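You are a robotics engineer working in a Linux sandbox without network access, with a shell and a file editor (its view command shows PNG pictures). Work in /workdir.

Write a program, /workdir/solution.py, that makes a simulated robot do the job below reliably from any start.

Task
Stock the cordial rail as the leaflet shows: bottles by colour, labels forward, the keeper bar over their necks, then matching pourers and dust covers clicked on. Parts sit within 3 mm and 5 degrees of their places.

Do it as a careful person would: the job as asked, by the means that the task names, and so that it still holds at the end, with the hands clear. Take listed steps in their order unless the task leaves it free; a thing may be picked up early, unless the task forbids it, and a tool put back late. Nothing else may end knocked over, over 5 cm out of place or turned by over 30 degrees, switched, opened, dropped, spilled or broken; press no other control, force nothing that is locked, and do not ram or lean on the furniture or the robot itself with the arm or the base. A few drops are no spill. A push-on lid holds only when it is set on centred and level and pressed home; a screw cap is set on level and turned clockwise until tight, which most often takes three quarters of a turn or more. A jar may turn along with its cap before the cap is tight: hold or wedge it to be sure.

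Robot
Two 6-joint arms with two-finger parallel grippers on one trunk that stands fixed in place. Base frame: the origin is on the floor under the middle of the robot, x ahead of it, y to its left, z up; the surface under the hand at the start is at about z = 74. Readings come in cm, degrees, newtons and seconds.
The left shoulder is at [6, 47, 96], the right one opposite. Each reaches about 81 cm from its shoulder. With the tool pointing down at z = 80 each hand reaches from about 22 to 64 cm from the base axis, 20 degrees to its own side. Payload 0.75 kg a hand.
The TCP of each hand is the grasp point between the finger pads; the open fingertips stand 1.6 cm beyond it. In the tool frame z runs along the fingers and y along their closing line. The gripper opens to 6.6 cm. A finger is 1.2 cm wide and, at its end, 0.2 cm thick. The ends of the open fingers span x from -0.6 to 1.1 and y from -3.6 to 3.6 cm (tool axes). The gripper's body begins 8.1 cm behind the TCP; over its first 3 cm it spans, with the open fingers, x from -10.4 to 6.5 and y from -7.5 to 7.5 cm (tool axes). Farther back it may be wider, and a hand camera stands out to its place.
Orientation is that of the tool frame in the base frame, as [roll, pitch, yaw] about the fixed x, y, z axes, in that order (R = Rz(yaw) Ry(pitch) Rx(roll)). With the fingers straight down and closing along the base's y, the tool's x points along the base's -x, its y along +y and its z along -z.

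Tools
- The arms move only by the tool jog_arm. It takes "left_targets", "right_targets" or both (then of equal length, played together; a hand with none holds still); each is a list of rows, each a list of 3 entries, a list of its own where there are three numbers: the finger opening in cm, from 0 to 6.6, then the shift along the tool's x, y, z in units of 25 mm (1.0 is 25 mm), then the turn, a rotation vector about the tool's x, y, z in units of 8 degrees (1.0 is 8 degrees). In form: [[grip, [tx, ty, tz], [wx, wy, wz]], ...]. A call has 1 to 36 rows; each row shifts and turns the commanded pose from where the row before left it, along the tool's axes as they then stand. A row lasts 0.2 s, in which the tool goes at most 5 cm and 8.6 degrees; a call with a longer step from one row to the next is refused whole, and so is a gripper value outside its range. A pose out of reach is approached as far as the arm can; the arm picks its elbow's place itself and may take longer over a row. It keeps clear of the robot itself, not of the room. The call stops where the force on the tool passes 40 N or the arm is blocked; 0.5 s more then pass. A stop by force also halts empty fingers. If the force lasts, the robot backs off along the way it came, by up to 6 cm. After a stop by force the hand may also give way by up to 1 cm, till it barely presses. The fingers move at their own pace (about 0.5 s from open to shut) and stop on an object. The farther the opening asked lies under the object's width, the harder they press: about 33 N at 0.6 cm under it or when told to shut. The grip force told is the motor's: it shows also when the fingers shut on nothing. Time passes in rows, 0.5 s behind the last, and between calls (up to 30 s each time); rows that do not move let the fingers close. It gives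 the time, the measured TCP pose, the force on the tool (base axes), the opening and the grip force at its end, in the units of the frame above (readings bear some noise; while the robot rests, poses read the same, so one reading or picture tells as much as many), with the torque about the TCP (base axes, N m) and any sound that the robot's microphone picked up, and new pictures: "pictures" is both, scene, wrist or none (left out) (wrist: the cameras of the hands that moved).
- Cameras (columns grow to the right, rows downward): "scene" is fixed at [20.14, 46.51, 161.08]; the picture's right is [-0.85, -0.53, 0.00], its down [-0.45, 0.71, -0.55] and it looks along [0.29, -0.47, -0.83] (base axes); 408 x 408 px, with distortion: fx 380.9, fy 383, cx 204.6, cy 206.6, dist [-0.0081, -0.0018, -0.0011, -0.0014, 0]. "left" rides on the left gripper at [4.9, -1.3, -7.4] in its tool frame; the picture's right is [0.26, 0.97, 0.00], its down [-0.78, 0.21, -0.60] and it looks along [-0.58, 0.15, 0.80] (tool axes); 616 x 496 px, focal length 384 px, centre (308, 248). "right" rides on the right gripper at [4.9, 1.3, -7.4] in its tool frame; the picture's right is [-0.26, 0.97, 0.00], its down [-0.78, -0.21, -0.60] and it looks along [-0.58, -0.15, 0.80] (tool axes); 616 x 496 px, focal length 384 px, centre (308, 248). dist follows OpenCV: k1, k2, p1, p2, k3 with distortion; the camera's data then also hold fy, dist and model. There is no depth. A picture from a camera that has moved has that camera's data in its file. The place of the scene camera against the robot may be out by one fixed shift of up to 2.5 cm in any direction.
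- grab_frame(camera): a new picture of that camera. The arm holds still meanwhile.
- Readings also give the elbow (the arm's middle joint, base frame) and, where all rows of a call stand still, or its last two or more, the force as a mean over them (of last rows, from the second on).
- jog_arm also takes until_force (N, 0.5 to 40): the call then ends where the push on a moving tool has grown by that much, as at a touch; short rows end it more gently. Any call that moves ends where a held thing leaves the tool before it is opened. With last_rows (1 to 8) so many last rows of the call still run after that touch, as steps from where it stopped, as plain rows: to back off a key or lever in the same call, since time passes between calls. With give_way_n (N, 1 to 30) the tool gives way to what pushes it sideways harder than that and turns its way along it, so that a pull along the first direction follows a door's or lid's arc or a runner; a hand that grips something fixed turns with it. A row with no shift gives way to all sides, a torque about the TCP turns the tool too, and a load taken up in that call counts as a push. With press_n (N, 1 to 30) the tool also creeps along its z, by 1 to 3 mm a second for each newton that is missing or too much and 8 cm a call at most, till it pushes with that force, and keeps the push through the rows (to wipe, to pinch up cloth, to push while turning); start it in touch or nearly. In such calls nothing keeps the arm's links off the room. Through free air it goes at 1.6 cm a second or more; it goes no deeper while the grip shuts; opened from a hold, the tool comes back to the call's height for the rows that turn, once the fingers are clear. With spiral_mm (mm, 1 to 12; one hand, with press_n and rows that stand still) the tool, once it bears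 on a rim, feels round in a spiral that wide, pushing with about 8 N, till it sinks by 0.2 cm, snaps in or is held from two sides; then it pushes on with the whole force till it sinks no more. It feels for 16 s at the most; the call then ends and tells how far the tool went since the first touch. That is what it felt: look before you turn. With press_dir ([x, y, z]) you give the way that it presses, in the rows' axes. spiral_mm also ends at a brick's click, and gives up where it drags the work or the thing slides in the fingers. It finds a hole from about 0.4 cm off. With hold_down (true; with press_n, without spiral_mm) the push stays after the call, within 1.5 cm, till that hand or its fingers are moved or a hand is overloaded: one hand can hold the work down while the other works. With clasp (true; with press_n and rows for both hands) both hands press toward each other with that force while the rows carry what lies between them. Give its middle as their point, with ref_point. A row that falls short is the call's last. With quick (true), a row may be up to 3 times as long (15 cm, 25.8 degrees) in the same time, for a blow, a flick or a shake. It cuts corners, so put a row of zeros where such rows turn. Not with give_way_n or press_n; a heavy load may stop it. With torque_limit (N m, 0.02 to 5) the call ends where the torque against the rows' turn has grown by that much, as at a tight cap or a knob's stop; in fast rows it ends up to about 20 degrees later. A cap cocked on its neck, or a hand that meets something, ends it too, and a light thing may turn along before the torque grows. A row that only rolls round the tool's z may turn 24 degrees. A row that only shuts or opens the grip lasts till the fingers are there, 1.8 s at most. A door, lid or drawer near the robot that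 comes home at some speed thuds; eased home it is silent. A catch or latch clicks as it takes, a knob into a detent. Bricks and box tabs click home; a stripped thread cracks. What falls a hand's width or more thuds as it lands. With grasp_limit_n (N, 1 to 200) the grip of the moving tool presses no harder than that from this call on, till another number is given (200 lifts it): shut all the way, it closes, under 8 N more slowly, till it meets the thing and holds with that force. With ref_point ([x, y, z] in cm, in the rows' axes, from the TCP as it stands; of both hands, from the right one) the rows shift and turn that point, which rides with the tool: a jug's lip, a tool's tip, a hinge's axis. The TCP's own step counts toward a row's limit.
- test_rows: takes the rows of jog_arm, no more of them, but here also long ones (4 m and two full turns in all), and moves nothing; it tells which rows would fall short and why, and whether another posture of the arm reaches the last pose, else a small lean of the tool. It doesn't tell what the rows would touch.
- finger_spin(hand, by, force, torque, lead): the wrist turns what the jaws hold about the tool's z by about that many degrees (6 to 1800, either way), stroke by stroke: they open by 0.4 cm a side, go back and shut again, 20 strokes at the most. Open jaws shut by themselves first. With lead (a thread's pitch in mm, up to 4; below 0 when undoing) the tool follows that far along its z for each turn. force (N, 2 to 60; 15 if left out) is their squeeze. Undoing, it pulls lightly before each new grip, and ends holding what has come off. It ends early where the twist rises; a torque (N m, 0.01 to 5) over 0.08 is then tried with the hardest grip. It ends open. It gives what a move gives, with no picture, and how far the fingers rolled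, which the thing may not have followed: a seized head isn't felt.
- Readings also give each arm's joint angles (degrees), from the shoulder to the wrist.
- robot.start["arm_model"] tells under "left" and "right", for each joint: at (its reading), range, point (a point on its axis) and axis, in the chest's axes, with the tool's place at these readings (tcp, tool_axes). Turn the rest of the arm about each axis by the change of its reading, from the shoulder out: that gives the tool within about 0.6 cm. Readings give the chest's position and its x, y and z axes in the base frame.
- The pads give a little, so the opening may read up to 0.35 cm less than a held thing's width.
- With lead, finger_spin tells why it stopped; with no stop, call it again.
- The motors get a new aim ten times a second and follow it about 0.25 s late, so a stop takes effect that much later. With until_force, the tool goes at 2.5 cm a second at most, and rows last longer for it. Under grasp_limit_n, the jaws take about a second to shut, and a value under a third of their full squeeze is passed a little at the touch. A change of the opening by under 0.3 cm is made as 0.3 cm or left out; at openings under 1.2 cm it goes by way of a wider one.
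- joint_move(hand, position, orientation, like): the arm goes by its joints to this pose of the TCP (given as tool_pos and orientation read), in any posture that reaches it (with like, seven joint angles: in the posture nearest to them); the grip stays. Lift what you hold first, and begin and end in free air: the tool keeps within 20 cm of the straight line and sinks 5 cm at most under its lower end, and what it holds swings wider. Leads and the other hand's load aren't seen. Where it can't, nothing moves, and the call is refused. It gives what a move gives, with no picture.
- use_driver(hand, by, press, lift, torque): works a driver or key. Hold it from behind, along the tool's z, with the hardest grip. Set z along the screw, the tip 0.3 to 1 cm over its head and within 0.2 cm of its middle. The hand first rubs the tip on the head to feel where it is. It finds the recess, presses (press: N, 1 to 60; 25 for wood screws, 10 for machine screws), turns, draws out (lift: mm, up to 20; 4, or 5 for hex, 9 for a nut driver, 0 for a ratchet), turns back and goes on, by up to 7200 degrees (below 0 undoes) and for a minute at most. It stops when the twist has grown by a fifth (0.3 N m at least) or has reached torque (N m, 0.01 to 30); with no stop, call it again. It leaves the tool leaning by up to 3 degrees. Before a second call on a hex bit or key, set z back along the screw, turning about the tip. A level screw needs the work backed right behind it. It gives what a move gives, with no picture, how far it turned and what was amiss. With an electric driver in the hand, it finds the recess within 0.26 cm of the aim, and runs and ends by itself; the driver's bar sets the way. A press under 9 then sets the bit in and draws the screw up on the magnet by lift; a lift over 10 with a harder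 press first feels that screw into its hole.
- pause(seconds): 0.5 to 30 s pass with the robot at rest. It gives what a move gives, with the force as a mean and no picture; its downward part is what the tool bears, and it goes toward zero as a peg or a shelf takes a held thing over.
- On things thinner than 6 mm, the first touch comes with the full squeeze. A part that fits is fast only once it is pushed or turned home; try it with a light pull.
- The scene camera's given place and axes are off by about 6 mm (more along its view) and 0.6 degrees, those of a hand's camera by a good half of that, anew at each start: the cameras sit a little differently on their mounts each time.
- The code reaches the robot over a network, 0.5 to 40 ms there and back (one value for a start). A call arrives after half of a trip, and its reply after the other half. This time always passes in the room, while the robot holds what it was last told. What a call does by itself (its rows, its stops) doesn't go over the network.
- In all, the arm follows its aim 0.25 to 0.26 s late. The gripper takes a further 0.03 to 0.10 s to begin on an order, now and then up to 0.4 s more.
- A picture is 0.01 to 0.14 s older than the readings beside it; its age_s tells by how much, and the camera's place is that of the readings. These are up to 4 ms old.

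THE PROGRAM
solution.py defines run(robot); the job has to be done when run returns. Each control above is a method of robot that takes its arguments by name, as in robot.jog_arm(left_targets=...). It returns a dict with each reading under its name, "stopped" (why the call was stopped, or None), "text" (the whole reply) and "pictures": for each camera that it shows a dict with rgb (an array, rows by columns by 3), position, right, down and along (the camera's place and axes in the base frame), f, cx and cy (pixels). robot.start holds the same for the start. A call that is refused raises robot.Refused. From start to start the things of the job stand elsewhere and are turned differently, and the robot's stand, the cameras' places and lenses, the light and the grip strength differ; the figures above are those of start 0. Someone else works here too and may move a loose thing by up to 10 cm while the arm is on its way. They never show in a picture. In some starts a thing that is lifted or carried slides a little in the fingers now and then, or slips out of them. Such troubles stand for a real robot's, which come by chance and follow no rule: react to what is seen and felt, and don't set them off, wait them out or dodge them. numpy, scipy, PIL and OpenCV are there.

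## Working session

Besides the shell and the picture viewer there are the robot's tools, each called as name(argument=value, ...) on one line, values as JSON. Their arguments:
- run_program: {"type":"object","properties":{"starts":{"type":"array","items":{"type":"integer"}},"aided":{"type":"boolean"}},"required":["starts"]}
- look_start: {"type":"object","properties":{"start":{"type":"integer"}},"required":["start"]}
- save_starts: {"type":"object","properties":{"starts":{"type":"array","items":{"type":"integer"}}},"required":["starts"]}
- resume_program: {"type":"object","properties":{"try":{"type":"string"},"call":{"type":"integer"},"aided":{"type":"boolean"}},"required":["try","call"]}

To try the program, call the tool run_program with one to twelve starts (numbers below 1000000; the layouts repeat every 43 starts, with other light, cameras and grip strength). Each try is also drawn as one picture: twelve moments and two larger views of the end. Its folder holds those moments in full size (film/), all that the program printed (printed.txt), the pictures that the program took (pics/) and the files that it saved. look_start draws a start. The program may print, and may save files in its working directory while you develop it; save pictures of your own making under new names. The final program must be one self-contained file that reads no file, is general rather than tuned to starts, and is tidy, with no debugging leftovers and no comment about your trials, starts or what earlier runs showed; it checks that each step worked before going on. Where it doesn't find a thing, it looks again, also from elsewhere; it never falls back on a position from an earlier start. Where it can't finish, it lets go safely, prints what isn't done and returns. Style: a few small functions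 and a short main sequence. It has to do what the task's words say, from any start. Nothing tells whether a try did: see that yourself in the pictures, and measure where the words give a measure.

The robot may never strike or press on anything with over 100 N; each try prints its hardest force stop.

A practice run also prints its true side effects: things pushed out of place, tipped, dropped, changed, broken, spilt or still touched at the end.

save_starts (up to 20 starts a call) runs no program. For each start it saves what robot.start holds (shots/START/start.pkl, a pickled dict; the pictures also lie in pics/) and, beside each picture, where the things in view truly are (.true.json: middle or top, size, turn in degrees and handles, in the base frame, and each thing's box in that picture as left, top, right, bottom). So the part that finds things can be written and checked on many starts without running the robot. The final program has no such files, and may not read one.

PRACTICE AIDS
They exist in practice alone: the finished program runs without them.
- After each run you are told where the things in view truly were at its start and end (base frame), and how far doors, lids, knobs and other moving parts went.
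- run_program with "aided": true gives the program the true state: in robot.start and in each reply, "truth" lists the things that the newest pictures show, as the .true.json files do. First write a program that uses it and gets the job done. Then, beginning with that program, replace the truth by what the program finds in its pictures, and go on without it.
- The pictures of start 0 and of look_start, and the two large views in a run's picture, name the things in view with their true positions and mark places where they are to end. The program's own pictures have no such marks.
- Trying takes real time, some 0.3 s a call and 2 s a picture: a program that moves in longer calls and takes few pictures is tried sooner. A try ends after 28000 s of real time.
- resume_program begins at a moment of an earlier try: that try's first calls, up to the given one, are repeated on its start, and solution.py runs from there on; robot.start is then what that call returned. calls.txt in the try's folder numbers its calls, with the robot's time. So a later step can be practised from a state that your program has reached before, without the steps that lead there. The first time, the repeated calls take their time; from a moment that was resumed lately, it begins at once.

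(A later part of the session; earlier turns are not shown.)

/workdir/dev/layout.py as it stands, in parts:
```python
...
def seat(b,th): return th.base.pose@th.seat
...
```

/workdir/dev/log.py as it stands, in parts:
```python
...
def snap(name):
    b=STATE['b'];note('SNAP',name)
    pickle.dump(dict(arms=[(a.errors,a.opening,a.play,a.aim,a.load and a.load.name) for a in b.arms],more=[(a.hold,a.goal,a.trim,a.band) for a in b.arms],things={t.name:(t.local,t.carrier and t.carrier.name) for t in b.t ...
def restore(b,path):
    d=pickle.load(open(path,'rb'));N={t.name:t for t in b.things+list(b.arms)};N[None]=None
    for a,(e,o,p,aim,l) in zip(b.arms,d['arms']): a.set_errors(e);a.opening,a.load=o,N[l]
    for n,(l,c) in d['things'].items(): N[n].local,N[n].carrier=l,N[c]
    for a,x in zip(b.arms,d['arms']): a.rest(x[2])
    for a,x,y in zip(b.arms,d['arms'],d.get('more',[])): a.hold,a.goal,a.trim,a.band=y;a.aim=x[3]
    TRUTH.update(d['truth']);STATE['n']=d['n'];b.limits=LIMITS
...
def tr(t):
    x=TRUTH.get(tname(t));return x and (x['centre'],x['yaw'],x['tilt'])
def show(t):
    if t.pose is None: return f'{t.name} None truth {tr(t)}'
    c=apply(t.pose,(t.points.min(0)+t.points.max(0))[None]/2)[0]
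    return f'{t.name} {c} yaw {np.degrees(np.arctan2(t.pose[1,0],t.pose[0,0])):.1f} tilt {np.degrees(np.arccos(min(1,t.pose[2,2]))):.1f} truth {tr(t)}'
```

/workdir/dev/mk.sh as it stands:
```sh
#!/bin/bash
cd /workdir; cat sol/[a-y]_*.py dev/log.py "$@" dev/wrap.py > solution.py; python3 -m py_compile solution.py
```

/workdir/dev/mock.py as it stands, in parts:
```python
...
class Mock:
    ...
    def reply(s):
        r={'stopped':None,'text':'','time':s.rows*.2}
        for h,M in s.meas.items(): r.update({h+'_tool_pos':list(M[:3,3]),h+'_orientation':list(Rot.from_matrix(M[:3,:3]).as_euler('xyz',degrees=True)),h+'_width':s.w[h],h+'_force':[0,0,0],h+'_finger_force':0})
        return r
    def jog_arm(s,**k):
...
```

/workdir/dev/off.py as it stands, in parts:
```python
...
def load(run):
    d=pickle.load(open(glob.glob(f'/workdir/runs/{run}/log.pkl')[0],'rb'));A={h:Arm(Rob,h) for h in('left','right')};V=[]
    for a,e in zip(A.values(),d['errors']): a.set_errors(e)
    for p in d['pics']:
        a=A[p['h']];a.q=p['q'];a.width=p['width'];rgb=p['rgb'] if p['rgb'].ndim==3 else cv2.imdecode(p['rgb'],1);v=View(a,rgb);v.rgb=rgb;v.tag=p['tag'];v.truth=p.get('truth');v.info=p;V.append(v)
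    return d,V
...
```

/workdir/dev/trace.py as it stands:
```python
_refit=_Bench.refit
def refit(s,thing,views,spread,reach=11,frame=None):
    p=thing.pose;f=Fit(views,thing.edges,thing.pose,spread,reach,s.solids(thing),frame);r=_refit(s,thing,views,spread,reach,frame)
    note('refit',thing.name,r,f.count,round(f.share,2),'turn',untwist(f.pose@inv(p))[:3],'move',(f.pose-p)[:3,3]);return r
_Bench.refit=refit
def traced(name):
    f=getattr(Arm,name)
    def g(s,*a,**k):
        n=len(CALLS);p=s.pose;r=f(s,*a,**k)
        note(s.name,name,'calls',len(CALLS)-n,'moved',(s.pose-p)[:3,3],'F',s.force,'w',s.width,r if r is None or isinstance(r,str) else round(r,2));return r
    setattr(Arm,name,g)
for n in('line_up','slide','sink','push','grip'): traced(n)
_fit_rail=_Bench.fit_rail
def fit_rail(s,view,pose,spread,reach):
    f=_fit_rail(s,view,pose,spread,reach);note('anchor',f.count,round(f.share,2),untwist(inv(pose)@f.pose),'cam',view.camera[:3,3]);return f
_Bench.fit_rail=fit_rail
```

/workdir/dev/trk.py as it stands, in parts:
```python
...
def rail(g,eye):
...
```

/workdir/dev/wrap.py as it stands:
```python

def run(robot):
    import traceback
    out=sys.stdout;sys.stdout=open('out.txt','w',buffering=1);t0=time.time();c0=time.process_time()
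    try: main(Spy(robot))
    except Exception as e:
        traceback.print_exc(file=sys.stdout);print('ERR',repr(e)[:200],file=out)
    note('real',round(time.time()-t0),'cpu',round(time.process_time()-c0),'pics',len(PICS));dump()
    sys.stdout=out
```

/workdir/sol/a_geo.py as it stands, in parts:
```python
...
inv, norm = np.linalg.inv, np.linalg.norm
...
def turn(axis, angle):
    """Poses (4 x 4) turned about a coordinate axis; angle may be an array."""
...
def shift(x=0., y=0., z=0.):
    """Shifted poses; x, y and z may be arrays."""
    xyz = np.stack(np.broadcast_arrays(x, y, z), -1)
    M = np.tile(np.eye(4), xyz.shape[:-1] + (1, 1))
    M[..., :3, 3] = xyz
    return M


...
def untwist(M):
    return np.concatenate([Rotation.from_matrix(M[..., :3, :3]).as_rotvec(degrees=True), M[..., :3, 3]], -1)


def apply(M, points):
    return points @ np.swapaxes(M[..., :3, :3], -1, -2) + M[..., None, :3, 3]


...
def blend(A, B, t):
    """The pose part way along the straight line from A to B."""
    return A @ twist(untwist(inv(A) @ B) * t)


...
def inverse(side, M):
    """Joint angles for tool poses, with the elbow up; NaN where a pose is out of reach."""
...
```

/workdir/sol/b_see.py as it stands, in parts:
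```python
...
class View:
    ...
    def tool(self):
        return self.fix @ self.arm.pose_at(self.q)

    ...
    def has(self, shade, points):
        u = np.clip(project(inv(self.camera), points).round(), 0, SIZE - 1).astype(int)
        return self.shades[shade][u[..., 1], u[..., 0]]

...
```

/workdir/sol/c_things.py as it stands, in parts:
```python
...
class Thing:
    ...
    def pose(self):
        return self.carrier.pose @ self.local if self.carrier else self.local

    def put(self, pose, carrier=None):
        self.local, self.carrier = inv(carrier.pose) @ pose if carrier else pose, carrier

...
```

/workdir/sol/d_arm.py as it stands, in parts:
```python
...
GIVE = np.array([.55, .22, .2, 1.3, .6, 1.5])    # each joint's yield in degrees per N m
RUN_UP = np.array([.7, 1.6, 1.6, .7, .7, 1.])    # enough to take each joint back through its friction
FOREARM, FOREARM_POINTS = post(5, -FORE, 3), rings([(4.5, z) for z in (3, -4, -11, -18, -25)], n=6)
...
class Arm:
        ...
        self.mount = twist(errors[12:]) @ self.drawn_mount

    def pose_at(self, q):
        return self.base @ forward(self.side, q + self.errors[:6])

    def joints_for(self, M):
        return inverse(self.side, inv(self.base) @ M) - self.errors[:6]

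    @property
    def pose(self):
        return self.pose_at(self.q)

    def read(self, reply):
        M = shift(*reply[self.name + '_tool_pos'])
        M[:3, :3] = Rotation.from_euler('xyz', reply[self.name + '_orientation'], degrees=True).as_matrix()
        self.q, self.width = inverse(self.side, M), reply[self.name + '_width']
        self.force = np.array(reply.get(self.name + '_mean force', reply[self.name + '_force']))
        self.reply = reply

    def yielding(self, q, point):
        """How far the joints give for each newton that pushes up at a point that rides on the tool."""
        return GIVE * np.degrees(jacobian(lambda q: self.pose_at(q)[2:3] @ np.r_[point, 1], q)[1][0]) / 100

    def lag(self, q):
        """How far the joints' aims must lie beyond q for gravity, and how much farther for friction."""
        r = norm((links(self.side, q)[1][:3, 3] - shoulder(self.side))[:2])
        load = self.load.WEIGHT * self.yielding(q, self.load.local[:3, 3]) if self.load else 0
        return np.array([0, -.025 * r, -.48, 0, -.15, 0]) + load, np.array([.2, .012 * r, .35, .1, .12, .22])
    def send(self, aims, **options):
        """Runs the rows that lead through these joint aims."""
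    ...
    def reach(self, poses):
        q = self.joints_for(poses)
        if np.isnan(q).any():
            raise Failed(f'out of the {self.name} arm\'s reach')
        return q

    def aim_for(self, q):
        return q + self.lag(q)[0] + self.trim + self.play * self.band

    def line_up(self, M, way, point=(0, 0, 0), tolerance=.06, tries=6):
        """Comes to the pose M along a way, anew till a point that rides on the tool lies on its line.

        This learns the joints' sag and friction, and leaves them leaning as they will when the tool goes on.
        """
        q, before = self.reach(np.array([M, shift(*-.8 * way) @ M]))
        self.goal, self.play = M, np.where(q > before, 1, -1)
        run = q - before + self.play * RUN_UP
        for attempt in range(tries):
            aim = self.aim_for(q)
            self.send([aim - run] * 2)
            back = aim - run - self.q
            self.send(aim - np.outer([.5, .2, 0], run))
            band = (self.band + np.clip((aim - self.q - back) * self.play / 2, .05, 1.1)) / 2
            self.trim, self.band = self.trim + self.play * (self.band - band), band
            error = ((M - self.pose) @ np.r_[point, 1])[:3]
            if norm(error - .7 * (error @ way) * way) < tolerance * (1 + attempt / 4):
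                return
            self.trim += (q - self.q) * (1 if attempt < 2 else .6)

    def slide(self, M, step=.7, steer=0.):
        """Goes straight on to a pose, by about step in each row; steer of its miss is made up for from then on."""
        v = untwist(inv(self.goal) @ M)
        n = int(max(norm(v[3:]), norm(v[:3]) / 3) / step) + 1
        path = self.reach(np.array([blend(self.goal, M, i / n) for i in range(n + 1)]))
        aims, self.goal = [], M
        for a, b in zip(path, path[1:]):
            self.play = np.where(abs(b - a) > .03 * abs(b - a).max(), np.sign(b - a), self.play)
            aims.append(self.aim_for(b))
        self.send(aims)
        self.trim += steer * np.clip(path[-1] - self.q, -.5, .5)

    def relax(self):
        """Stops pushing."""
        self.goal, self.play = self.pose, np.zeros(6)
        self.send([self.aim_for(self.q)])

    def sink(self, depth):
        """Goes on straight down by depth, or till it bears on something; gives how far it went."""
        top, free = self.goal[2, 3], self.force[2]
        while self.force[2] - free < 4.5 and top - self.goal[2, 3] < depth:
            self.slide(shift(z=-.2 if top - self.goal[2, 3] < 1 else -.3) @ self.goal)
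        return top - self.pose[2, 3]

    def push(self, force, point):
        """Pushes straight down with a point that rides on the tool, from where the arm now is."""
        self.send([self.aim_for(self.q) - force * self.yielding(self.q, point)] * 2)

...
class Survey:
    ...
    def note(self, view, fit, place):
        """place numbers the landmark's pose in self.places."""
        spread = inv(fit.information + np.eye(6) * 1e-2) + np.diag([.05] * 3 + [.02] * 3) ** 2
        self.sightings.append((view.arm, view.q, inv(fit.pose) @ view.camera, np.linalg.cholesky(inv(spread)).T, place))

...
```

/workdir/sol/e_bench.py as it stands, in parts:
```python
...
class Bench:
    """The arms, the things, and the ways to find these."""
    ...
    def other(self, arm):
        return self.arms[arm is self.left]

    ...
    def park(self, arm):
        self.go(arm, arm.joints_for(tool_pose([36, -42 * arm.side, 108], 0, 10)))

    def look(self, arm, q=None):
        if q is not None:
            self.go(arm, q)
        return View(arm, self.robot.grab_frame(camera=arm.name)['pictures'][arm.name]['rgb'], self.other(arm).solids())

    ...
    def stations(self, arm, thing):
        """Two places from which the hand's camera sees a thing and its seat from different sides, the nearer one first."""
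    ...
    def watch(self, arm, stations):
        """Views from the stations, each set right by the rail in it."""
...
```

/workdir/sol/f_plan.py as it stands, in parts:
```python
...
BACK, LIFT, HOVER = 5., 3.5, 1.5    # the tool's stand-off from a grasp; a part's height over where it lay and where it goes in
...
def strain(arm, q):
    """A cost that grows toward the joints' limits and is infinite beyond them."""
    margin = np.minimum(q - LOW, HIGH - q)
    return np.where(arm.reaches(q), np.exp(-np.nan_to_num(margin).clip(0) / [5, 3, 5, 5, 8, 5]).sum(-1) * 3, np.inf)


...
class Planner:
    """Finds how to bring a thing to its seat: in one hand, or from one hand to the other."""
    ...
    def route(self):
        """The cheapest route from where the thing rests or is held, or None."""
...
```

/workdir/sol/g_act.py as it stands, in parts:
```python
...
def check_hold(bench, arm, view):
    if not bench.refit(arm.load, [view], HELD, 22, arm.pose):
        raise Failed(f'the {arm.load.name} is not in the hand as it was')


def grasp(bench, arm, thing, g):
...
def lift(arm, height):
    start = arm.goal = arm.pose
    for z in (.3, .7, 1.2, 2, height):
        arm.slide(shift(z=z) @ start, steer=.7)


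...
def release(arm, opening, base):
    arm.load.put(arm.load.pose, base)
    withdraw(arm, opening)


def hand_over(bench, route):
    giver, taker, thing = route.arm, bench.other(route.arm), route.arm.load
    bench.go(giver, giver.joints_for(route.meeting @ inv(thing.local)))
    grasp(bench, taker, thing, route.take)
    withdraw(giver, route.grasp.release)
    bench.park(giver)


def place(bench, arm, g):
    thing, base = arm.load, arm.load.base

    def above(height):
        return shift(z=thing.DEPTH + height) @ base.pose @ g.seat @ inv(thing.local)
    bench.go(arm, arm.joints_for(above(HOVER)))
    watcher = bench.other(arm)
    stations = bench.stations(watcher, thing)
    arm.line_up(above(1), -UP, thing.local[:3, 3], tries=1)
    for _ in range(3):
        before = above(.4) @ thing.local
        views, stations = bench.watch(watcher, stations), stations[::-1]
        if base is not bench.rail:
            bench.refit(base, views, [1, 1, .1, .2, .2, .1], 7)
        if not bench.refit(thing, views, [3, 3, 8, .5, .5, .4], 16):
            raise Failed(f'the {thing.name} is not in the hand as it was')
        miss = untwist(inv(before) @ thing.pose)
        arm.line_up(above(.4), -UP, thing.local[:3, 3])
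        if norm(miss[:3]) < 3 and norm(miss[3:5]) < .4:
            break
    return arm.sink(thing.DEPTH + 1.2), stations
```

View /tmp/ov.png

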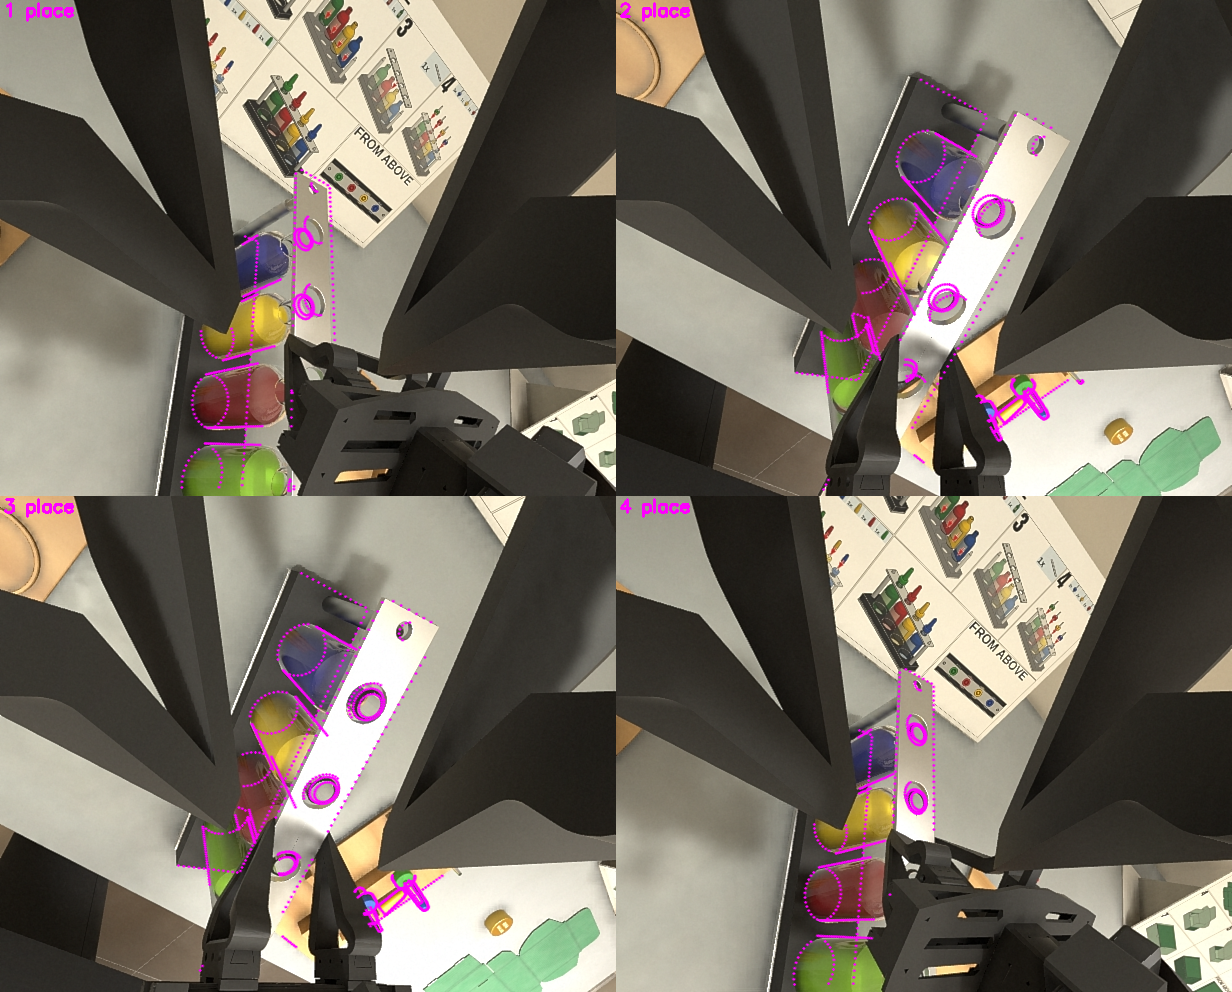

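```bash
cd /workdir && cat > dev/t_c3.py <<'EOF'
def main(robot):
    b=Bench(robot);L,R=b.arms;restore(b,'/workdir/runs/030_start0/snap_329.pkl')
    t=b.bar;arm=R;g=R.hold
    for k in range(2):
        arm.send([inverse(arm.side,arm.aim)]*2,press_n=6,spiral_mm=4,press_dir=list(-arm.pose[2,:3]));note(arm.reply['text'][:900]);note(show(t),arm.force)
    b.look(L);b.look(R);note(show(t),[show(x) for x in b.bottles+[b.rail]])
EOF
dev/mk.sh dev/trace.py dev/t_c3.py
```

```text
(no output)
```

resume_program(try="030_start0", call=329, aided=true)

```text
start 0: the program ran to its end; ended at 552 s after 1 calls; force stops 0; side effects: cr keeper is still touched; picture: runs/031_start0/film.png
truly, at the start (base frame, cm): cordial rail middle [46.6, 8.4, 81.1], turned 27.0 degrees; keeper bar middle [44.9, -12.8, 76.2], turned -5.0 degrees; apple cordial bottle middle [41.6, 39.7, 81.8], turned -82.0 degrees; cherry cordial bottle middle [51.7, 32.7, 81.8], turned -82.0 degrees; lemon cordial bottle middle [50.5, 41.0, 81.8], turned -82.0 degrees; blueberry cordial bottle middle [42.8, 31.4, 81.8], turned -82.0 degrees; green pourer middle [47.3, -19.5, 78.3], turned -95.0 degrees; green dust cover middle [38.5, -23.8, 75.5], turned 140.0 degrees; red pourer middle [35.3, -18.4, 78.3], turned -95.0 degrees; red dust cover middle [65.9, -24.7, 74.7], turned 26.0 degrees; yellow pourer middle [53.2, -20.1, 78.3], turned -95.0 degrees; yellow dust cover middle [43.6, -25.0, 75.5], turned -2.0 degrees; blue pourer middle [41.3, -19.0, 78.3], turned -95.0 degrees; blue dust cover middle [46.7, -25.7, 76.9], turned -95.0 degrees; pourer board middle [44.3, -19.2, 75.4], turned -95.0 degrees; bottle board middle [46.6, 36.2, 74.6], turned -82.0 degrees
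truly, at the end (base frame, cm): cordial rail middle [46.6, 8.4, 81.1], turned 27.0 degrees; keeper bar middle [46.7, 8.3, 88.3], turned 27.0 degrees; apple cordial bottle middle [38.5, 4.1, 81.8], turned 28.0 degrees; cherry cordial bottle middle [43.8, 6.9, 81.8], turned 26.0 degrees; lemon cordial bottle middle [49.3, 9.7, 81.8], turned 29.0 degrees; blueberry cordial bottle middle [54.9, 12.5, 81.8], turned 28.0 degrees; green pourer middle [47.3, -19.5, 78.3], turned -95.0 degrees; red pourer middle [35.3, -18.4, 78.3], turned -95.0 degrees; red dust cover middle [65.9, -24.7, 74.7], turned 26.0 degrees; yellow pourer middle [53.2, -20.1, 78.3], turned -95.0 degrees; yellow dust cover middle [43.6, -24.7, 75.5], turned 79.0 degrees; blue dust cover middle [46.7, -25.7, 76.9], turned -95.0 degrees; pourer board middle [44.3, -19.2, 75.4], turned -95.0 degrees; bottle board middle [46.6, 36.2, 74.6], turned -82.0 degrees; cordial rail leaflet middle [83.1, 17.9, 87.3], turned -75.0 degrees
ERR Failed('the right arm stopped: stopped in row 2 (right hand): it sank and bears again, or is held from two sides; the commanded pose is now the measured one')
```

```bash
cd /workdir && cut -c1-700 runs/031_start0/out.txt
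```

```text
[330] !! stopped in row 2 (right hand): it sank and bears again, or is held from two sides; the commanded pose is now the measured one []
Traceback (most recent call last):
  File "solution.py", line 1484, in run
    try: main(Spy(robot))
         ~~~~^^^^^^^^^^^^
  File "solution.py", line 1478, in main
    arm.send([inverse(arm.side,arm.aim)]*2,press_n=6,spiral_mm=4,press_dir=list(-arm.pose[2,:3]));note(arm.reply['text'][:900]);note(show(t),arm.force)
    ~~~~~~~~^^^^^^^^^^^^^^^^^^^^^^^^^^^^^^^^^^^^^^^^^^^^^^^^^^^^^^^^^^^^^^^^^^^^^^^^^^^^^^^^^^^^^
  File "solution.py", line 780, in send
    raise Failed(f'the {self.name} arm stopped: {stop}')
<run_path>.Failed: the right arm stopped: stopped in row 2 (right hand): it sank and bears again, or is held from two sides; the commanded pose is now the measured one
[330] real 32 cpu 0 pics 0
```

```bash
cd /workdir && cat > dev/t_c3.py <<'EOF'
def main(robot):
    b=Bench(robot);L,R=b.arms;restore(b,'/workdir/runs/030_start0/snap_329.pkl')
    t=b.bar;arm=R;g=R.hold
    def st(s):
        r=arm.reply;note(s,r['time'],r['stopped'],[(k,v) for k,v in r.items() if not k.startswith(('left','right','chest','pic','truth','text','time','stopped'))],arm.force,r['right_torque']);note('  ',untwist(inv(b.rail.pose@t.seat)@t.pose),arm.q)
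    st('start')
    for k in range(3):
        arm.read(robot.jog_arm(right_targets=[[0,[0,0,0],[0,0,0]]]*2,press_n=6,spiral_mm=4,press_dir=list(-arm.pose[2,:3])));st('spiral')
        arm.read(robot.pause(seconds=.5));st('pause')
        b.look(L);note(tr(t))
    b.look(L);b.look(R);note(show(t),[show(x) for x in b.bottles+[b.rail]])
EOF
dev/mk.sh dev/trace.py dev/t_c3.py
```

```text
(no output)
```

resume_program(try="030_start0", call=329, aided=true)

```text
start 0: the program ran to its end; ended at 592 s after 11 calls; force stops 0; side effects: cr keeper is still touched; picture: runs/032_start0/film.png
truly, at the start (base frame, cm): cordial rail middle [46.6, 8.4, 81.1], turned 27.0 degrees; keeper bar middle [44.9, -12.8, 76.2], turned -5.0 degrees; apple cordial bottle middle [41.6, 39.7, 81.8], turned -82.0 degrees; cherry cordial bottle middle [51.7, 32.7, 81.8], turned -82.0 degrees; lemon cordial bottle middle [50.5, 41.0, 81.8], turned -82.0 degrees; blueberry cordial bottle middle [42.8, 31.4, 81.8], turned -82.0 degrees; green pourer middle [47.3, -19.5, 78.3], turned -95.0 degrees; green dust cover middle [38.5, -23.8, 75.5], turned 140.0 degrees; red pourer middle [35.3, -18.4, 78.3], turned -95.0 degrees; red dust cover middle [65.9, -24.7, 74.7], turned 26.0 degrees; yellow pourer middle [53.2, -20.1, 78.3], turned -95.0 degrees; yellow dust cover middle [43.6, -25.0, 75.5], turned -2.0 degrees; blue pourer middle [41.3, -19.0, 78.3], turned -95.0 degrees; blue dust cover middle [46.7, -25.7, 76.9], turned -95.0 degrees; pourer board middle [44.3, -19.2, 75.4], turned -95.0 degrees; bottle board middle [46.6, 36.2, 74.6], turned -82.0 degrees
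truly, at the end (base frame, cm): cordial rail middle [46.6, 8.4, 81.1], turned 27.0 degrees; keeper bar middle [46.6, 8.5, 87.1], turned 27.0 degrees; apple cordial bottle middle [38.5, 4.0, 81.8], turned 28.0 degrees; cherry cordial bottle middle [43.8, 6.9, 81.8], turned 26.0 degrees; lemon cordial bottle middle [49.3, 9.7, 81.8], turned 29.0 degrees; blueberry cordial bottle middle [54.9, 12.5, 81.8], turned 28.0 degrees; green pourer middle [47.3, -19.5, 78.3], turned -95.0 degrees; green dust cover middle [38.7, -23.6, 75.5], turned 59.0 degrees; red pourer middle [35.3, -18.4, 78.3], turned -95.0 degrees; red dust cover middle [65.9, -24.7, 74.7], turned 26.0 degrees; yellow pourer middle [53.2, -20.1, 78.3], turned -95.0 degrees; yellow dust cover middle [43.6, -24.7, 75.5], turned 79.0 degrees; blue pourer middle [41.3, -19.0, 78.3], turned -95.0 degrees; blue dust cover middle [46.7, -25.7, 76.9], turned -95.0 degrees; pourer board middle [44.3, -19.2, 75.4], turned -95.0 degrees; bottle board middle [46.6, 36.2, 74.6], turned -82.0 degrees
```

```bash
cd /workdir && cut -c1-600 runs/032_start0/out.txt | grep -v '!!'
```

```text
[329] start 536.0 None [('arm_model', {'left': {'at': [43.92, 21.19, 0.0, 79.59, 0.07, 80.57, 43.68], 'range': [[-175.0, 175.0], [-104.0, 70.0], [0.0, 0.0], [2.0, 178.0], [-175.0, 175.0], [-105.0, 126.0], [-175.0, 175.0]], 'point': [[6.0, 47.0, -4.8], [6.0, 47.0, 0.0], [6.0, 47.0, 0.0], [17.81, 35.63, 25.82], [31.96, 22.0, 22.08], [39.04, 15.19, 20.21], [38.85, 15.35, 9.74]], 'axis': [[0.0, 0.0, -1.0], [0.6936, 0.7203, 0.0], [0.0, 0.0, 0.0], [0.6936, 0.7203, 0.0], [-0.7076, 0.6814, 0.1871], [0.6935, 0.7205, -0.0011], [0.0177, -0.0155, 0.9997]], 'slides': [False, False, False, False, False, Fal
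[329]    [ 0.27 -0.58  0.35  0.07  0.13  1.59] [  58.32   53.63   42.42  -19.63   55.74 -140.09]
[330] spiral 551.9 stopped in row 2 (right hand): it sank and bears again, or is held from two sides; the commanded pose is now the measured one [('the right tool went since the first touch', [0.03, -0.39, -0.84])] [0.46 0.76 6.53] [-0.01, 0.11, 0.14]
[330]    [ 0.12 -3.32 -1.85  0.1  -0.27  0.77] [  58.86   52.48   47.47  -24.83   51.57 -133.39]
[331] pause 552.9 None [] [1.19 1.27 0.43] [-0.07, 0.15, 0.06]
[331]    [ 0.12 -3.32 -1.85  0.1  -0.27  0.76] [  58.86   52.49   47.48  -24.84   51.56 -133.38]
[332] ([46.7, 8.3, 88.3], 27.0, 6)
[333] spiral 572.0 None [('the right tool went since the first touch', [-0.12, -0.18, -0.22])] [0.52 0.54 6.21] [0.0, -0.04, -0.13]
[333]    [ 1.7  -6.61 -0.42  0.04 -0.22 -0.64] [  58.81   50.41   55.86  -29.53   42.41 -127.88]
[334] pause 573.0 None [] [ 7.09 10.64  4.1 ] [-0.01, -0.05, -0.09]
[334]    [ 1.7  -6.61 -0.42  0.04 -0.22 -0.64] [  58.81   50.41   55.86  -29.53   42.41 -127.88]
[335] ([46.6, 8.3, 87.1], 27.0, 0)
[336] spiral 590.2 None [('the right tool went since the first touch', [0.08, 0.18, -0.16])] [0.6  1.54 6.92] [0.23, -0.12, 0.19]
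[336]    [ 0.85 -5.98  1.2   0.18 -0.03 -0.8 ] [  58.67   51.14   54.45  -28.02   43.   -131.14]
[337] pause 591.3 None [] [ -7.18 -14.52   8.46] [0.26, -0.05, 0.24]
[337]    [ 0.85 -5.88  1.19  0.18 -0.03 -0.81] [  58.65   51.18   54.33  -27.86   43.13 -131.3 ]
[338] ([46.6, 8.5, 87.1], 27.0, 1)
[340] keeper bar [47.03  8.25 86.24] yaw 28.3 tilt 5.9 truth ([46.6, 8.5, 87.1], 27.0, 1) ['green bottle [38.67  4.02 81.86] yaw 30.4 tilt 1.0 truth ([38.5, 4.0, 81.8], 28.0, 0)', 'red bottle [44.16  6.7  81.79] yaw 26.4 tilt 0.9 truth ([43.8, 6.9, 81.8], 26.0, 0)', 'yellow bottle [49.73  9.41 81.87] yaw 26.7 tilt 0.3 truth ([49.3, 9.7, 81.8], 29.0, 0)', 'blue bottle [55.23 12.24 81.8 ] yaw 27.4 tilt 0.3 truth ([54.9, 12.5, 81.8], 28.0, 0)', 'rail [46.88  8.21 81.12] yaw 27.2 tilt 0.0 truth ([46.6, 8.4, 81.1], 27.0, 0)']
[340] real 113 cpu 0 pics 5
```

```bash
cd /workdir && python3 - <<'EOF'
s=open('sol/d_arm.py').read()
s=s.replace("RUN_UP = np.array([.7, 1.6, 1.6, .7, .7, 1.])    # enough to take each joint back through its friction","RUN_UP = np.array([.3, .45, .7, .5, .45, .55])    # how far each joint backs off to come to a pose anew")
s=s.replace("""        run = q - before + self.play * RUN_UP
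        for attempt in range(tries):
            aim = self.aim_for(q)
""","""        for attempt in range(tries):
            aim, run = self.aim_for(q), q - before + self.play * (RUN_UP + 2 * self.band)
""")
old=s[s.index("    def slide(self"):s.index("    def relax(self)")]
new='''    def trace(self, poses):
        """Goes on from its goal through the poses, a row for each."""
        path, aims = self.reach(np.array([self.goal, *poses])), []
        for a, b in zip(path, path[1:]):
            self.play = np.where(abs(b - a) > .03 * abs(b - a).max(), np.sign(b - a), self.play)
            aims.append(self.aim_for(b))
        self.goal = poses[-1]
        self.send(aims)

    def slide(self, M, step=.7, steer=0.):
        """Goes straight on to a pose, by about step in each row; steer of its miss is made up for from then on."""
        v = untwist(inv(self.goal) @ M)
        n = int(max(norm(v[3:]), norm(v[:3]) / 3) / step) + 1
        self.trace([blend(self.goal, M, (i + 1) / n) for i in range(n)])
        self.trim += steer * np.clip(self.joints_for(M) - self.q, -.5, .5)

    def wiggle(self, point, radius, swing):
        """Circles a point that rides on the tool round its goal, and swings the tool about the vertical through it."""
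        a, size = np.arange(1, 19) * np.pi / 3, np.interp(np.arange(18), [0, 4, 12, 17], [.4, 1, 1, 0])
        middle = shift(*apply(self.goal, point[None])[0])
        self.trace(shift(radius * size * np.cos(a), radius * size * np.sin(a)) @ middle @
                   turn(2, swing * size * np.sin(a * 2 / 3)) @ inv(middle) @ self.goal)

'''
s=s.replace(old,new)
old=s[s.index("    def sink(self"):s.index("    def push(self")]
new='''    @property
    def lead(self):
        """How far its goal lies under the tool."""
        return self.pose[2, 3] - self.goal[2, 3]

    def sink(self, depth):
        """Goes on straight down by depth, or till it bears on something."""
        top, free = self.goal[2, 3], self.force[2]
        while self.force[2] - free < 4.5 and self.lead < .9 and top - self.goal[2, 3] < depth:
            self.slide(shift(z=-.2 if top - self.goal[2, 3] < 1 else -.3) @ self.goal)

'''
s=s.replace(old,new)
open('sol/d_arm.py','w').write(s)
s=open('sol/f_plan.py').read()
s=s.replace("/ [5, 3, 5, 5, 8, 5])","/ [5, 3, 9, 5, 8, 5])")
open('sol/f_plan.py','w').write(s)
s=open('sol/g_act.py').read()
s=s.replace("""    return arm.sink(thing.DEPTH + 1.2), stations
""","""    arm.sink(thing.DEPTH + 1.2)
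    return stations


def height(thing):
    \"\"\"How far a thing is over its seat.\"\"\"
    return (thing.pose - thing.base.pose @ thing.seat)[2, 3]


def feel(arm, goal, swing):
    \"\"\"Feels round, bearing lightly, till the held thing has sunk to a height over its seat; tells whether it has.\"\"\"
    thing, lead = arm.load, np.clip(arm.lead, .35, .7)
    for radius in (.15, .2, .3, .4):
        if height(thing) > goal:
            arm.wiggle(thing.local[:3, 3], radius, swing * radius)
        while arm.lead < lead - .12 and height(thing) > -.5:
            arm.slide(shift(z=arm.lead - lead) @ arm.goal)
    return height(thing) < goal
""")
open('sol/g_act.py','w').write(s)
s=open('dev/trace.py').read()
s=s.replace("('line_up','slide','sink','push','grip')","('line_up','slide','sink','push','grip','wiggle')")
s=s.replace("'w',s.width,r if r is None or isinstance(r,str) else round(r,2));return r","'w',s.width,'miss',untwist(s.pose@inv(s.goal))[:3],(s.pose-s.goal)[:3,3],'' if not s.load or s.load.base.pose is None or abs(height(s.load))>5 else f'seat {(s.load.pose-s.load.base.pose@s.load.seat)[:3,3]}');return r")
open('dev/trace.py','w').write(s)
EOF
cat > dev/t_c3.py <<'EOF'
def main(robot):
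    b=Bench(robot);L,R=b.arms;restore(b,'/workdir/runs/030_start0/snap_329.pkl')
    t=b.bar;arm=R;g=R.hold
    note(feel(arm,.15,4));b.look(L);note(show(t))
    release(arm,g.release,b.rail);b.park(R);TAG[0]='verify'
    b.refit(t,b.watch(L,b.stations(L,t)),[3,3,3,.3,.3,.4]);note(show(t),untwist(inv(b.rail.pose@t.seat)@t.pose));b.park(L);snap('bar')
EOF
dev/mk.sh dev/trace.py dev/t_c3.py
```

```text
(no output)
```

resume_program(try="030_start0", call=329, aided=true)

```text
start 0: the program ran to its end; ended at 573 s after 20 calls; force stops 0; side effects: none; picture: runs/033_start0/film.png
truly, at the start (base frame, cm): cordial rail middle [46.6, 8.4, 81.1], turned 27.0 degrees; keeper bar middle [44.9, -12.8, 76.2], turned -5.0 degrees; apple cordial bottle middle [41.6, 39.7, 81.8], turned -82.0 degrees; cherry cordial bottle middle [51.7, 32.7, 81.8], turned -82.0 degrees; lemon cordial bottle middle [50.5, 41.0, 81.8], turned -82.0 degrees; blueberry cordial bottle middle [42.8, 31.4, 81.8], turned -82.0 degrees; green pourer middle [47.3, -19.5, 78.3], turned -95.0 degrees; green dust cover middle [38.5, -23.8, 75.5], turned 140.0 degrees; red pourer middle [35.3, -18.4, 78.3], turned -95.0 degrees; red dust cover middle [65.9, -24.7, 74.7], turned 26.0 degrees; yellow pourer middle [53.2, -20.1, 78.3], turned -95.0 degrees; yellow dust cover middle [43.6, -25.0, 75.5], turned -2.0 degrees; blue pourer middle [41.3, -19.0, 78.3], turned -95.0 degrees; blue dust cover middle [46.7, -25.7, 76.9], turned -95.0 degrees; pourer board middle [44.3, -19.2, 75.4], turned -95.0 degrees; bottle board middle [46.6, 36.2, 74.6], turned -82.0 degrees
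truly, at the end (base frame, cm): cordial rail middle [46.6, 8.4, 81.1], turned 27.0 degrees; keeper bar middle [46.7, 8.5, 87.0], turned 27.0 degrees; apple cordial bottle middle [38.5, 4.1, 81.8], turned 28.0 degrees; cherry cordial bottle middle [43.8, 6.8, 81.8], turned 26.0 degrees; lemon cordial bottle middle [49.3, 9.7, 81.8], turned 29.0 degrees; blueberry cordial bottle middle [54.9, 12.5, 81.8], turned 28.0 degrees; green pourer middle [47.3, -19.5, 78.3], turned -95.0 degrees; green dust cover middle [38.7, -23.6, 75.5], turned 59.0 degrees; red pourer middle [35.3, -18.4, 78.3], turned -95.0 degrees; red dust cover middle [65.9, -24.7, 74.7], turned 26.0 degrees; yellow pourer middle [53.2, -20.1, 78.3], turned -95.0 degrees; yellow dust cover middle [43.6, -24.7, 75.5], turned 79.0 degrees; blue pourer middle [41.3, -19.0, 78.3], turned -95.0 degrees; blue dust cover middle [46.7, -25.7, 76.9], turned -95.0 degrees; bottle board middle [46.6, 36.2, 74.6], turned -82.0 degrees; sugar tin middle [53.5, -51.0, 74.9], turned -90.0 degrees
```

```bash
cd /workdir && cut -c1-260 runs/033_start0/out.txt
```

```text
[330] right wiggle calls 1 moved [ 0.1  -0.08 -0.26] F [-5.  -9.6 -0.5] w 3.72 miss [ 0.31 -0.17  0.07] [0.09 0.05 0.12] seat [0.1  0.05 1.32]
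[331] right slide calls 1 moved [ 0.02  0.02 -0.04] F [ -5.2 -10.1  -0.3] w 3.72 miss [ 0.25 -0.43  0.08] [0.11 0.06 0.33] seat [0.12 0.07 1.28]
[332] right wiggle calls 1 moved [-0.05 -0.06 -0.29] F [ -6.5 -11.6  -0.9] w 3.72 miss [ 0.16 -0.03 -0.07] [0.06 0.   0.05] seat [0.06 0.   0.99]
[333] right slide calls 1 moved [ 0.02  0.01 -0.33] F [2.  1.8 1.6] w 3.72 miss [ 0.23 -0.2   0.2 ] [0.08 0.01 0.05] seat [0.08 0.02 0.66]
[334] right slide calls 1 moved [ 0.01  0.03 -0.1 ] F [0.4 1.3 2.5] w 3.72 miss [ 0.28 -0.28  0.22] [0.08 0.05 0.28] seat [0.09 0.06 0.56]
[335] right wiggle calls 1 moved [-0.06 -0.09 -0.27] F [ -7.4 -13.7  -1.6] w 3.72 miss [ 0.05 -0.18  0.12] [ 0.03 -0.04  0.01] seat [ 0.03 -0.04  0.29]
[336] right slide calls 1 moved [ 0.04 -0.03 -0.44] F [-4.5 -9.5 -1.1] w 3.72 miss [ 0.08 -0.04  0.12] [ 0.06 -0.07 -0.07] seat [ 0.06 -0.07 -0.16]
[337] right slide calls 1 moved [ 0.02  0.06 -0.07] F [ 1.4 -0.1  1.1] w 3.72 miss [ 0.03 -0.3   0.12] [ 0.08 -0.01  0.3 ] seat [ 0.08 -0.01 -0.23]
[337] True
[338] keeper bar [46.96  8.2  86.82] yaw 27.3 tilt 0.3 truth ([46.6, 8.4, 87.3], 27.0, 2)
[340] right grip calls 1 moved [0.12 0.16 0.09] F [ 3.48  5.59 -0.35] w 5.43 miss [ 0.32 -0.28  0.12] [0.13 0.13 0.2 ] 
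[341] right slide calls 1 moved [-0.38 -0.24  0.56] F [ 7.4 13.1 -0.8] w 5.43 miss [ 0.52 -0.08  0.02] [0.12 0.06 0.19] 
[342] right slide calls 1 moved [-0.92 -0.3   1.07] F [ 8.1 12.5 -1.3] w 5.43 miss [ 0.42 -0.17  0.05] [0.01 0.12 0.05] 
[343] right slide calls 1 moved [-1.51 -0.84  2.24] F [ 7.7 11.1 -1. ] w 5.43 miss [0.15 0.09 0.01] [-0.01 -0.04  0.03] 
[348] anchor 400 0.61 [ 0.1  -0.28  0.15  0.03  0.06 -0.03] cam [ 50.86  24.83 106.77]
[348] anchor 326 0.64 [-0.77  0.18  0.05 -0.11 -0.09  0.09] cam [ 29.69  13.76 106.44]
[348] refit keeper bar True 296 0.93 turn [ 1.17  1.07 -0.21] move [-0.01  0.08  0.25]
[348] keeper bar [46.95  8.28 87.08] yaw 27.1 tilt 1.4 truth ([46.7, 8.5, 87.0], 27.0, 0) [ 1.42  0.14 -0.1   0.1   0.03  0.03]
[349] SNAP bar
[349] real 48 cpu 1 pics 3
```

```bash
cd /workdir && cat > dev/t_d1.py <<'EOF'
def fetch(b,t):
    r=Planner(b,t).route();note(t.name,r.cost,r.arm.name,r.grasp.width,r.grasp.opening,r.grasp.release,desc(t.pose,r.grasp.pose),r.take is not None and desc(t.base.pose@r.take.seat,r.take.pose));arm=r.arm;g=r.grasp
    TAG[0]='grasp';grasp(b,arm,t,g);lift(arm,LIFT);note(show(t));snap('lifted')
    TAG[0]='hold';check_hold(b,arm,b.look(arm));note(show(t))
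    if r.take is not None:
        TAG[0]='over';hand_over(b,r);arm=b.other(arm);g=r.take;note(show(t));snap('taken')
        TAG[0]='hold';check_hold(b,arm,b.look(arm));note(show(t))
    return arm,g
def desc(pose,G):
    M=pose@G;return f'tilt {np.degrees(np.arccos(-M[2,2])):.0f} cam {"over" if M[2,0]>0 else "under"} at {G[:3,3]}'
def main(robot):
    b=Bench(robot);L,R=b.arms;restore(b,'/workdir/runs/033_start0/snap_349.pkl');b.bar.put(b.rail.pose@b.bar.seat,b.rail)
    t=b.pourers[3];arm,g=fetch(b,t)
    TAG[0]='place';st=place(b,arm,g);note(show(t));snap('sunk')
    feel(arm,1.5,0);b.look(b.other(arm));note(show(t));snap('felt')
    for f in(8,12,16,20,24,28):
        arm.push(f,t.local[:3,3]);note(arm.reply['text'][-200:] if f==8 else '');b.look(b.other(arm));note(show(t))
EOF
dev/mk.sh dev/trace.py dev/t_d1.py
```

```text
(no output)
```

resume_program(try="033_start0", call=349, aided=true)

```text
start 0: the program ran to its end; ended at 661 s after 75 calls; force stops 0; side effects: cr blueberry pourer is still touched; cr keeper is still touched; picture: runs/034_start0/film.png
truly, at the start (base frame, cm): cordial rail middle [46.6, 8.4, 81.1], turned 27.0 degrees; keeper bar middle [44.9, -12.8, 76.2], turned -5.0 degrees; apple cordial bottle middle [41.6, 39.7, 81.8], turned -82.0 degrees; cherry cordial bottle middle [51.7, 32.7, 81.8], turned -82.0 degrees; lemon cordial bottle middle [50.5, 41.0, 81.8], turned -82.0 degrees; blueberry cordial bottle middle [42.8, 31.4, 81.8], turned -82.0 degrees; green pourer middle [47.3, -19.5, 78.3], turned -95.0 degrees; green dust cover middle [38.5, -23.8, 75.5], turned 140.0 degrees; red pourer middle [35.3, -18.4, 78.3], turned -95.0 degrees; red dust cover middle [65.9, -24.7, 74.7], turned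 26.0 degrees; yellow pourer middle [53.2, -20.1, 78.3], turned -95.0 degrees; yellow dust cover middle [43.6, -25.0, 75.5], turned -2.0 degrees; blue pourer middle [41.3, -19.0, 78.3], turned -95.0 degrees; blue dust cover middle [46.7, -25.7, 76.9], turned -95.0 degrees; pourer board middle [44.3, -19.2, 75.4], turned -95.0 degrees; bottle board middle [46.6, 36.2, 74.6], turned -82.0 degrees
truly, at the end (base frame, cm): cordial rail middle [46.6, 8.3, 81.1], turned 27.0 degrees; keeper bar middle [46.8, 8.2, 87.1], turned 27.0 degrees; apple cordial bottle middle [38.5, 4.0, 81.8], turned 28.0 degrees; cherry cordial bottle middle [43.8, 6.8, 81.8], turned 26.0 degrees; lemon cordial bottle middle [49.4, 9.6, 81.8], turned 29.0 degrees; blueberry cordial bottle middle [55.1, 12.4, 81.9], turned 26.0 degrees; green pourer middle [47.2, -19.5, 78.3], turned -95.0 degrees; green dust cover middle [38.6, -23.6, 75.5], turned 59.0 degrees; red pourer middle [35.3, -18.4, 78.3], turned -95.0 degrees; red dust cover middle [65.9, -24.7, 74.7], turned 26.0 degrees; yellow pourer middle [53.2, -20.1, 78.3], turned -95.0 degrees; yellow dust cover middle [43.6, -24.7, 75.5], turned 79.0 degrees; blue pourer middle [55.3, 12.2, 90.3], turned -4.0 degrees; blue dust cover middle [46.7, -25.7, 76.9], turned -95.0 degrees; cordial rail leaflet middle [83.1, 17.9, 87.3], turned -75.0 degrees; bottle board middle [46.6, 36.2, 74.6], turned -82.0 degrees
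```

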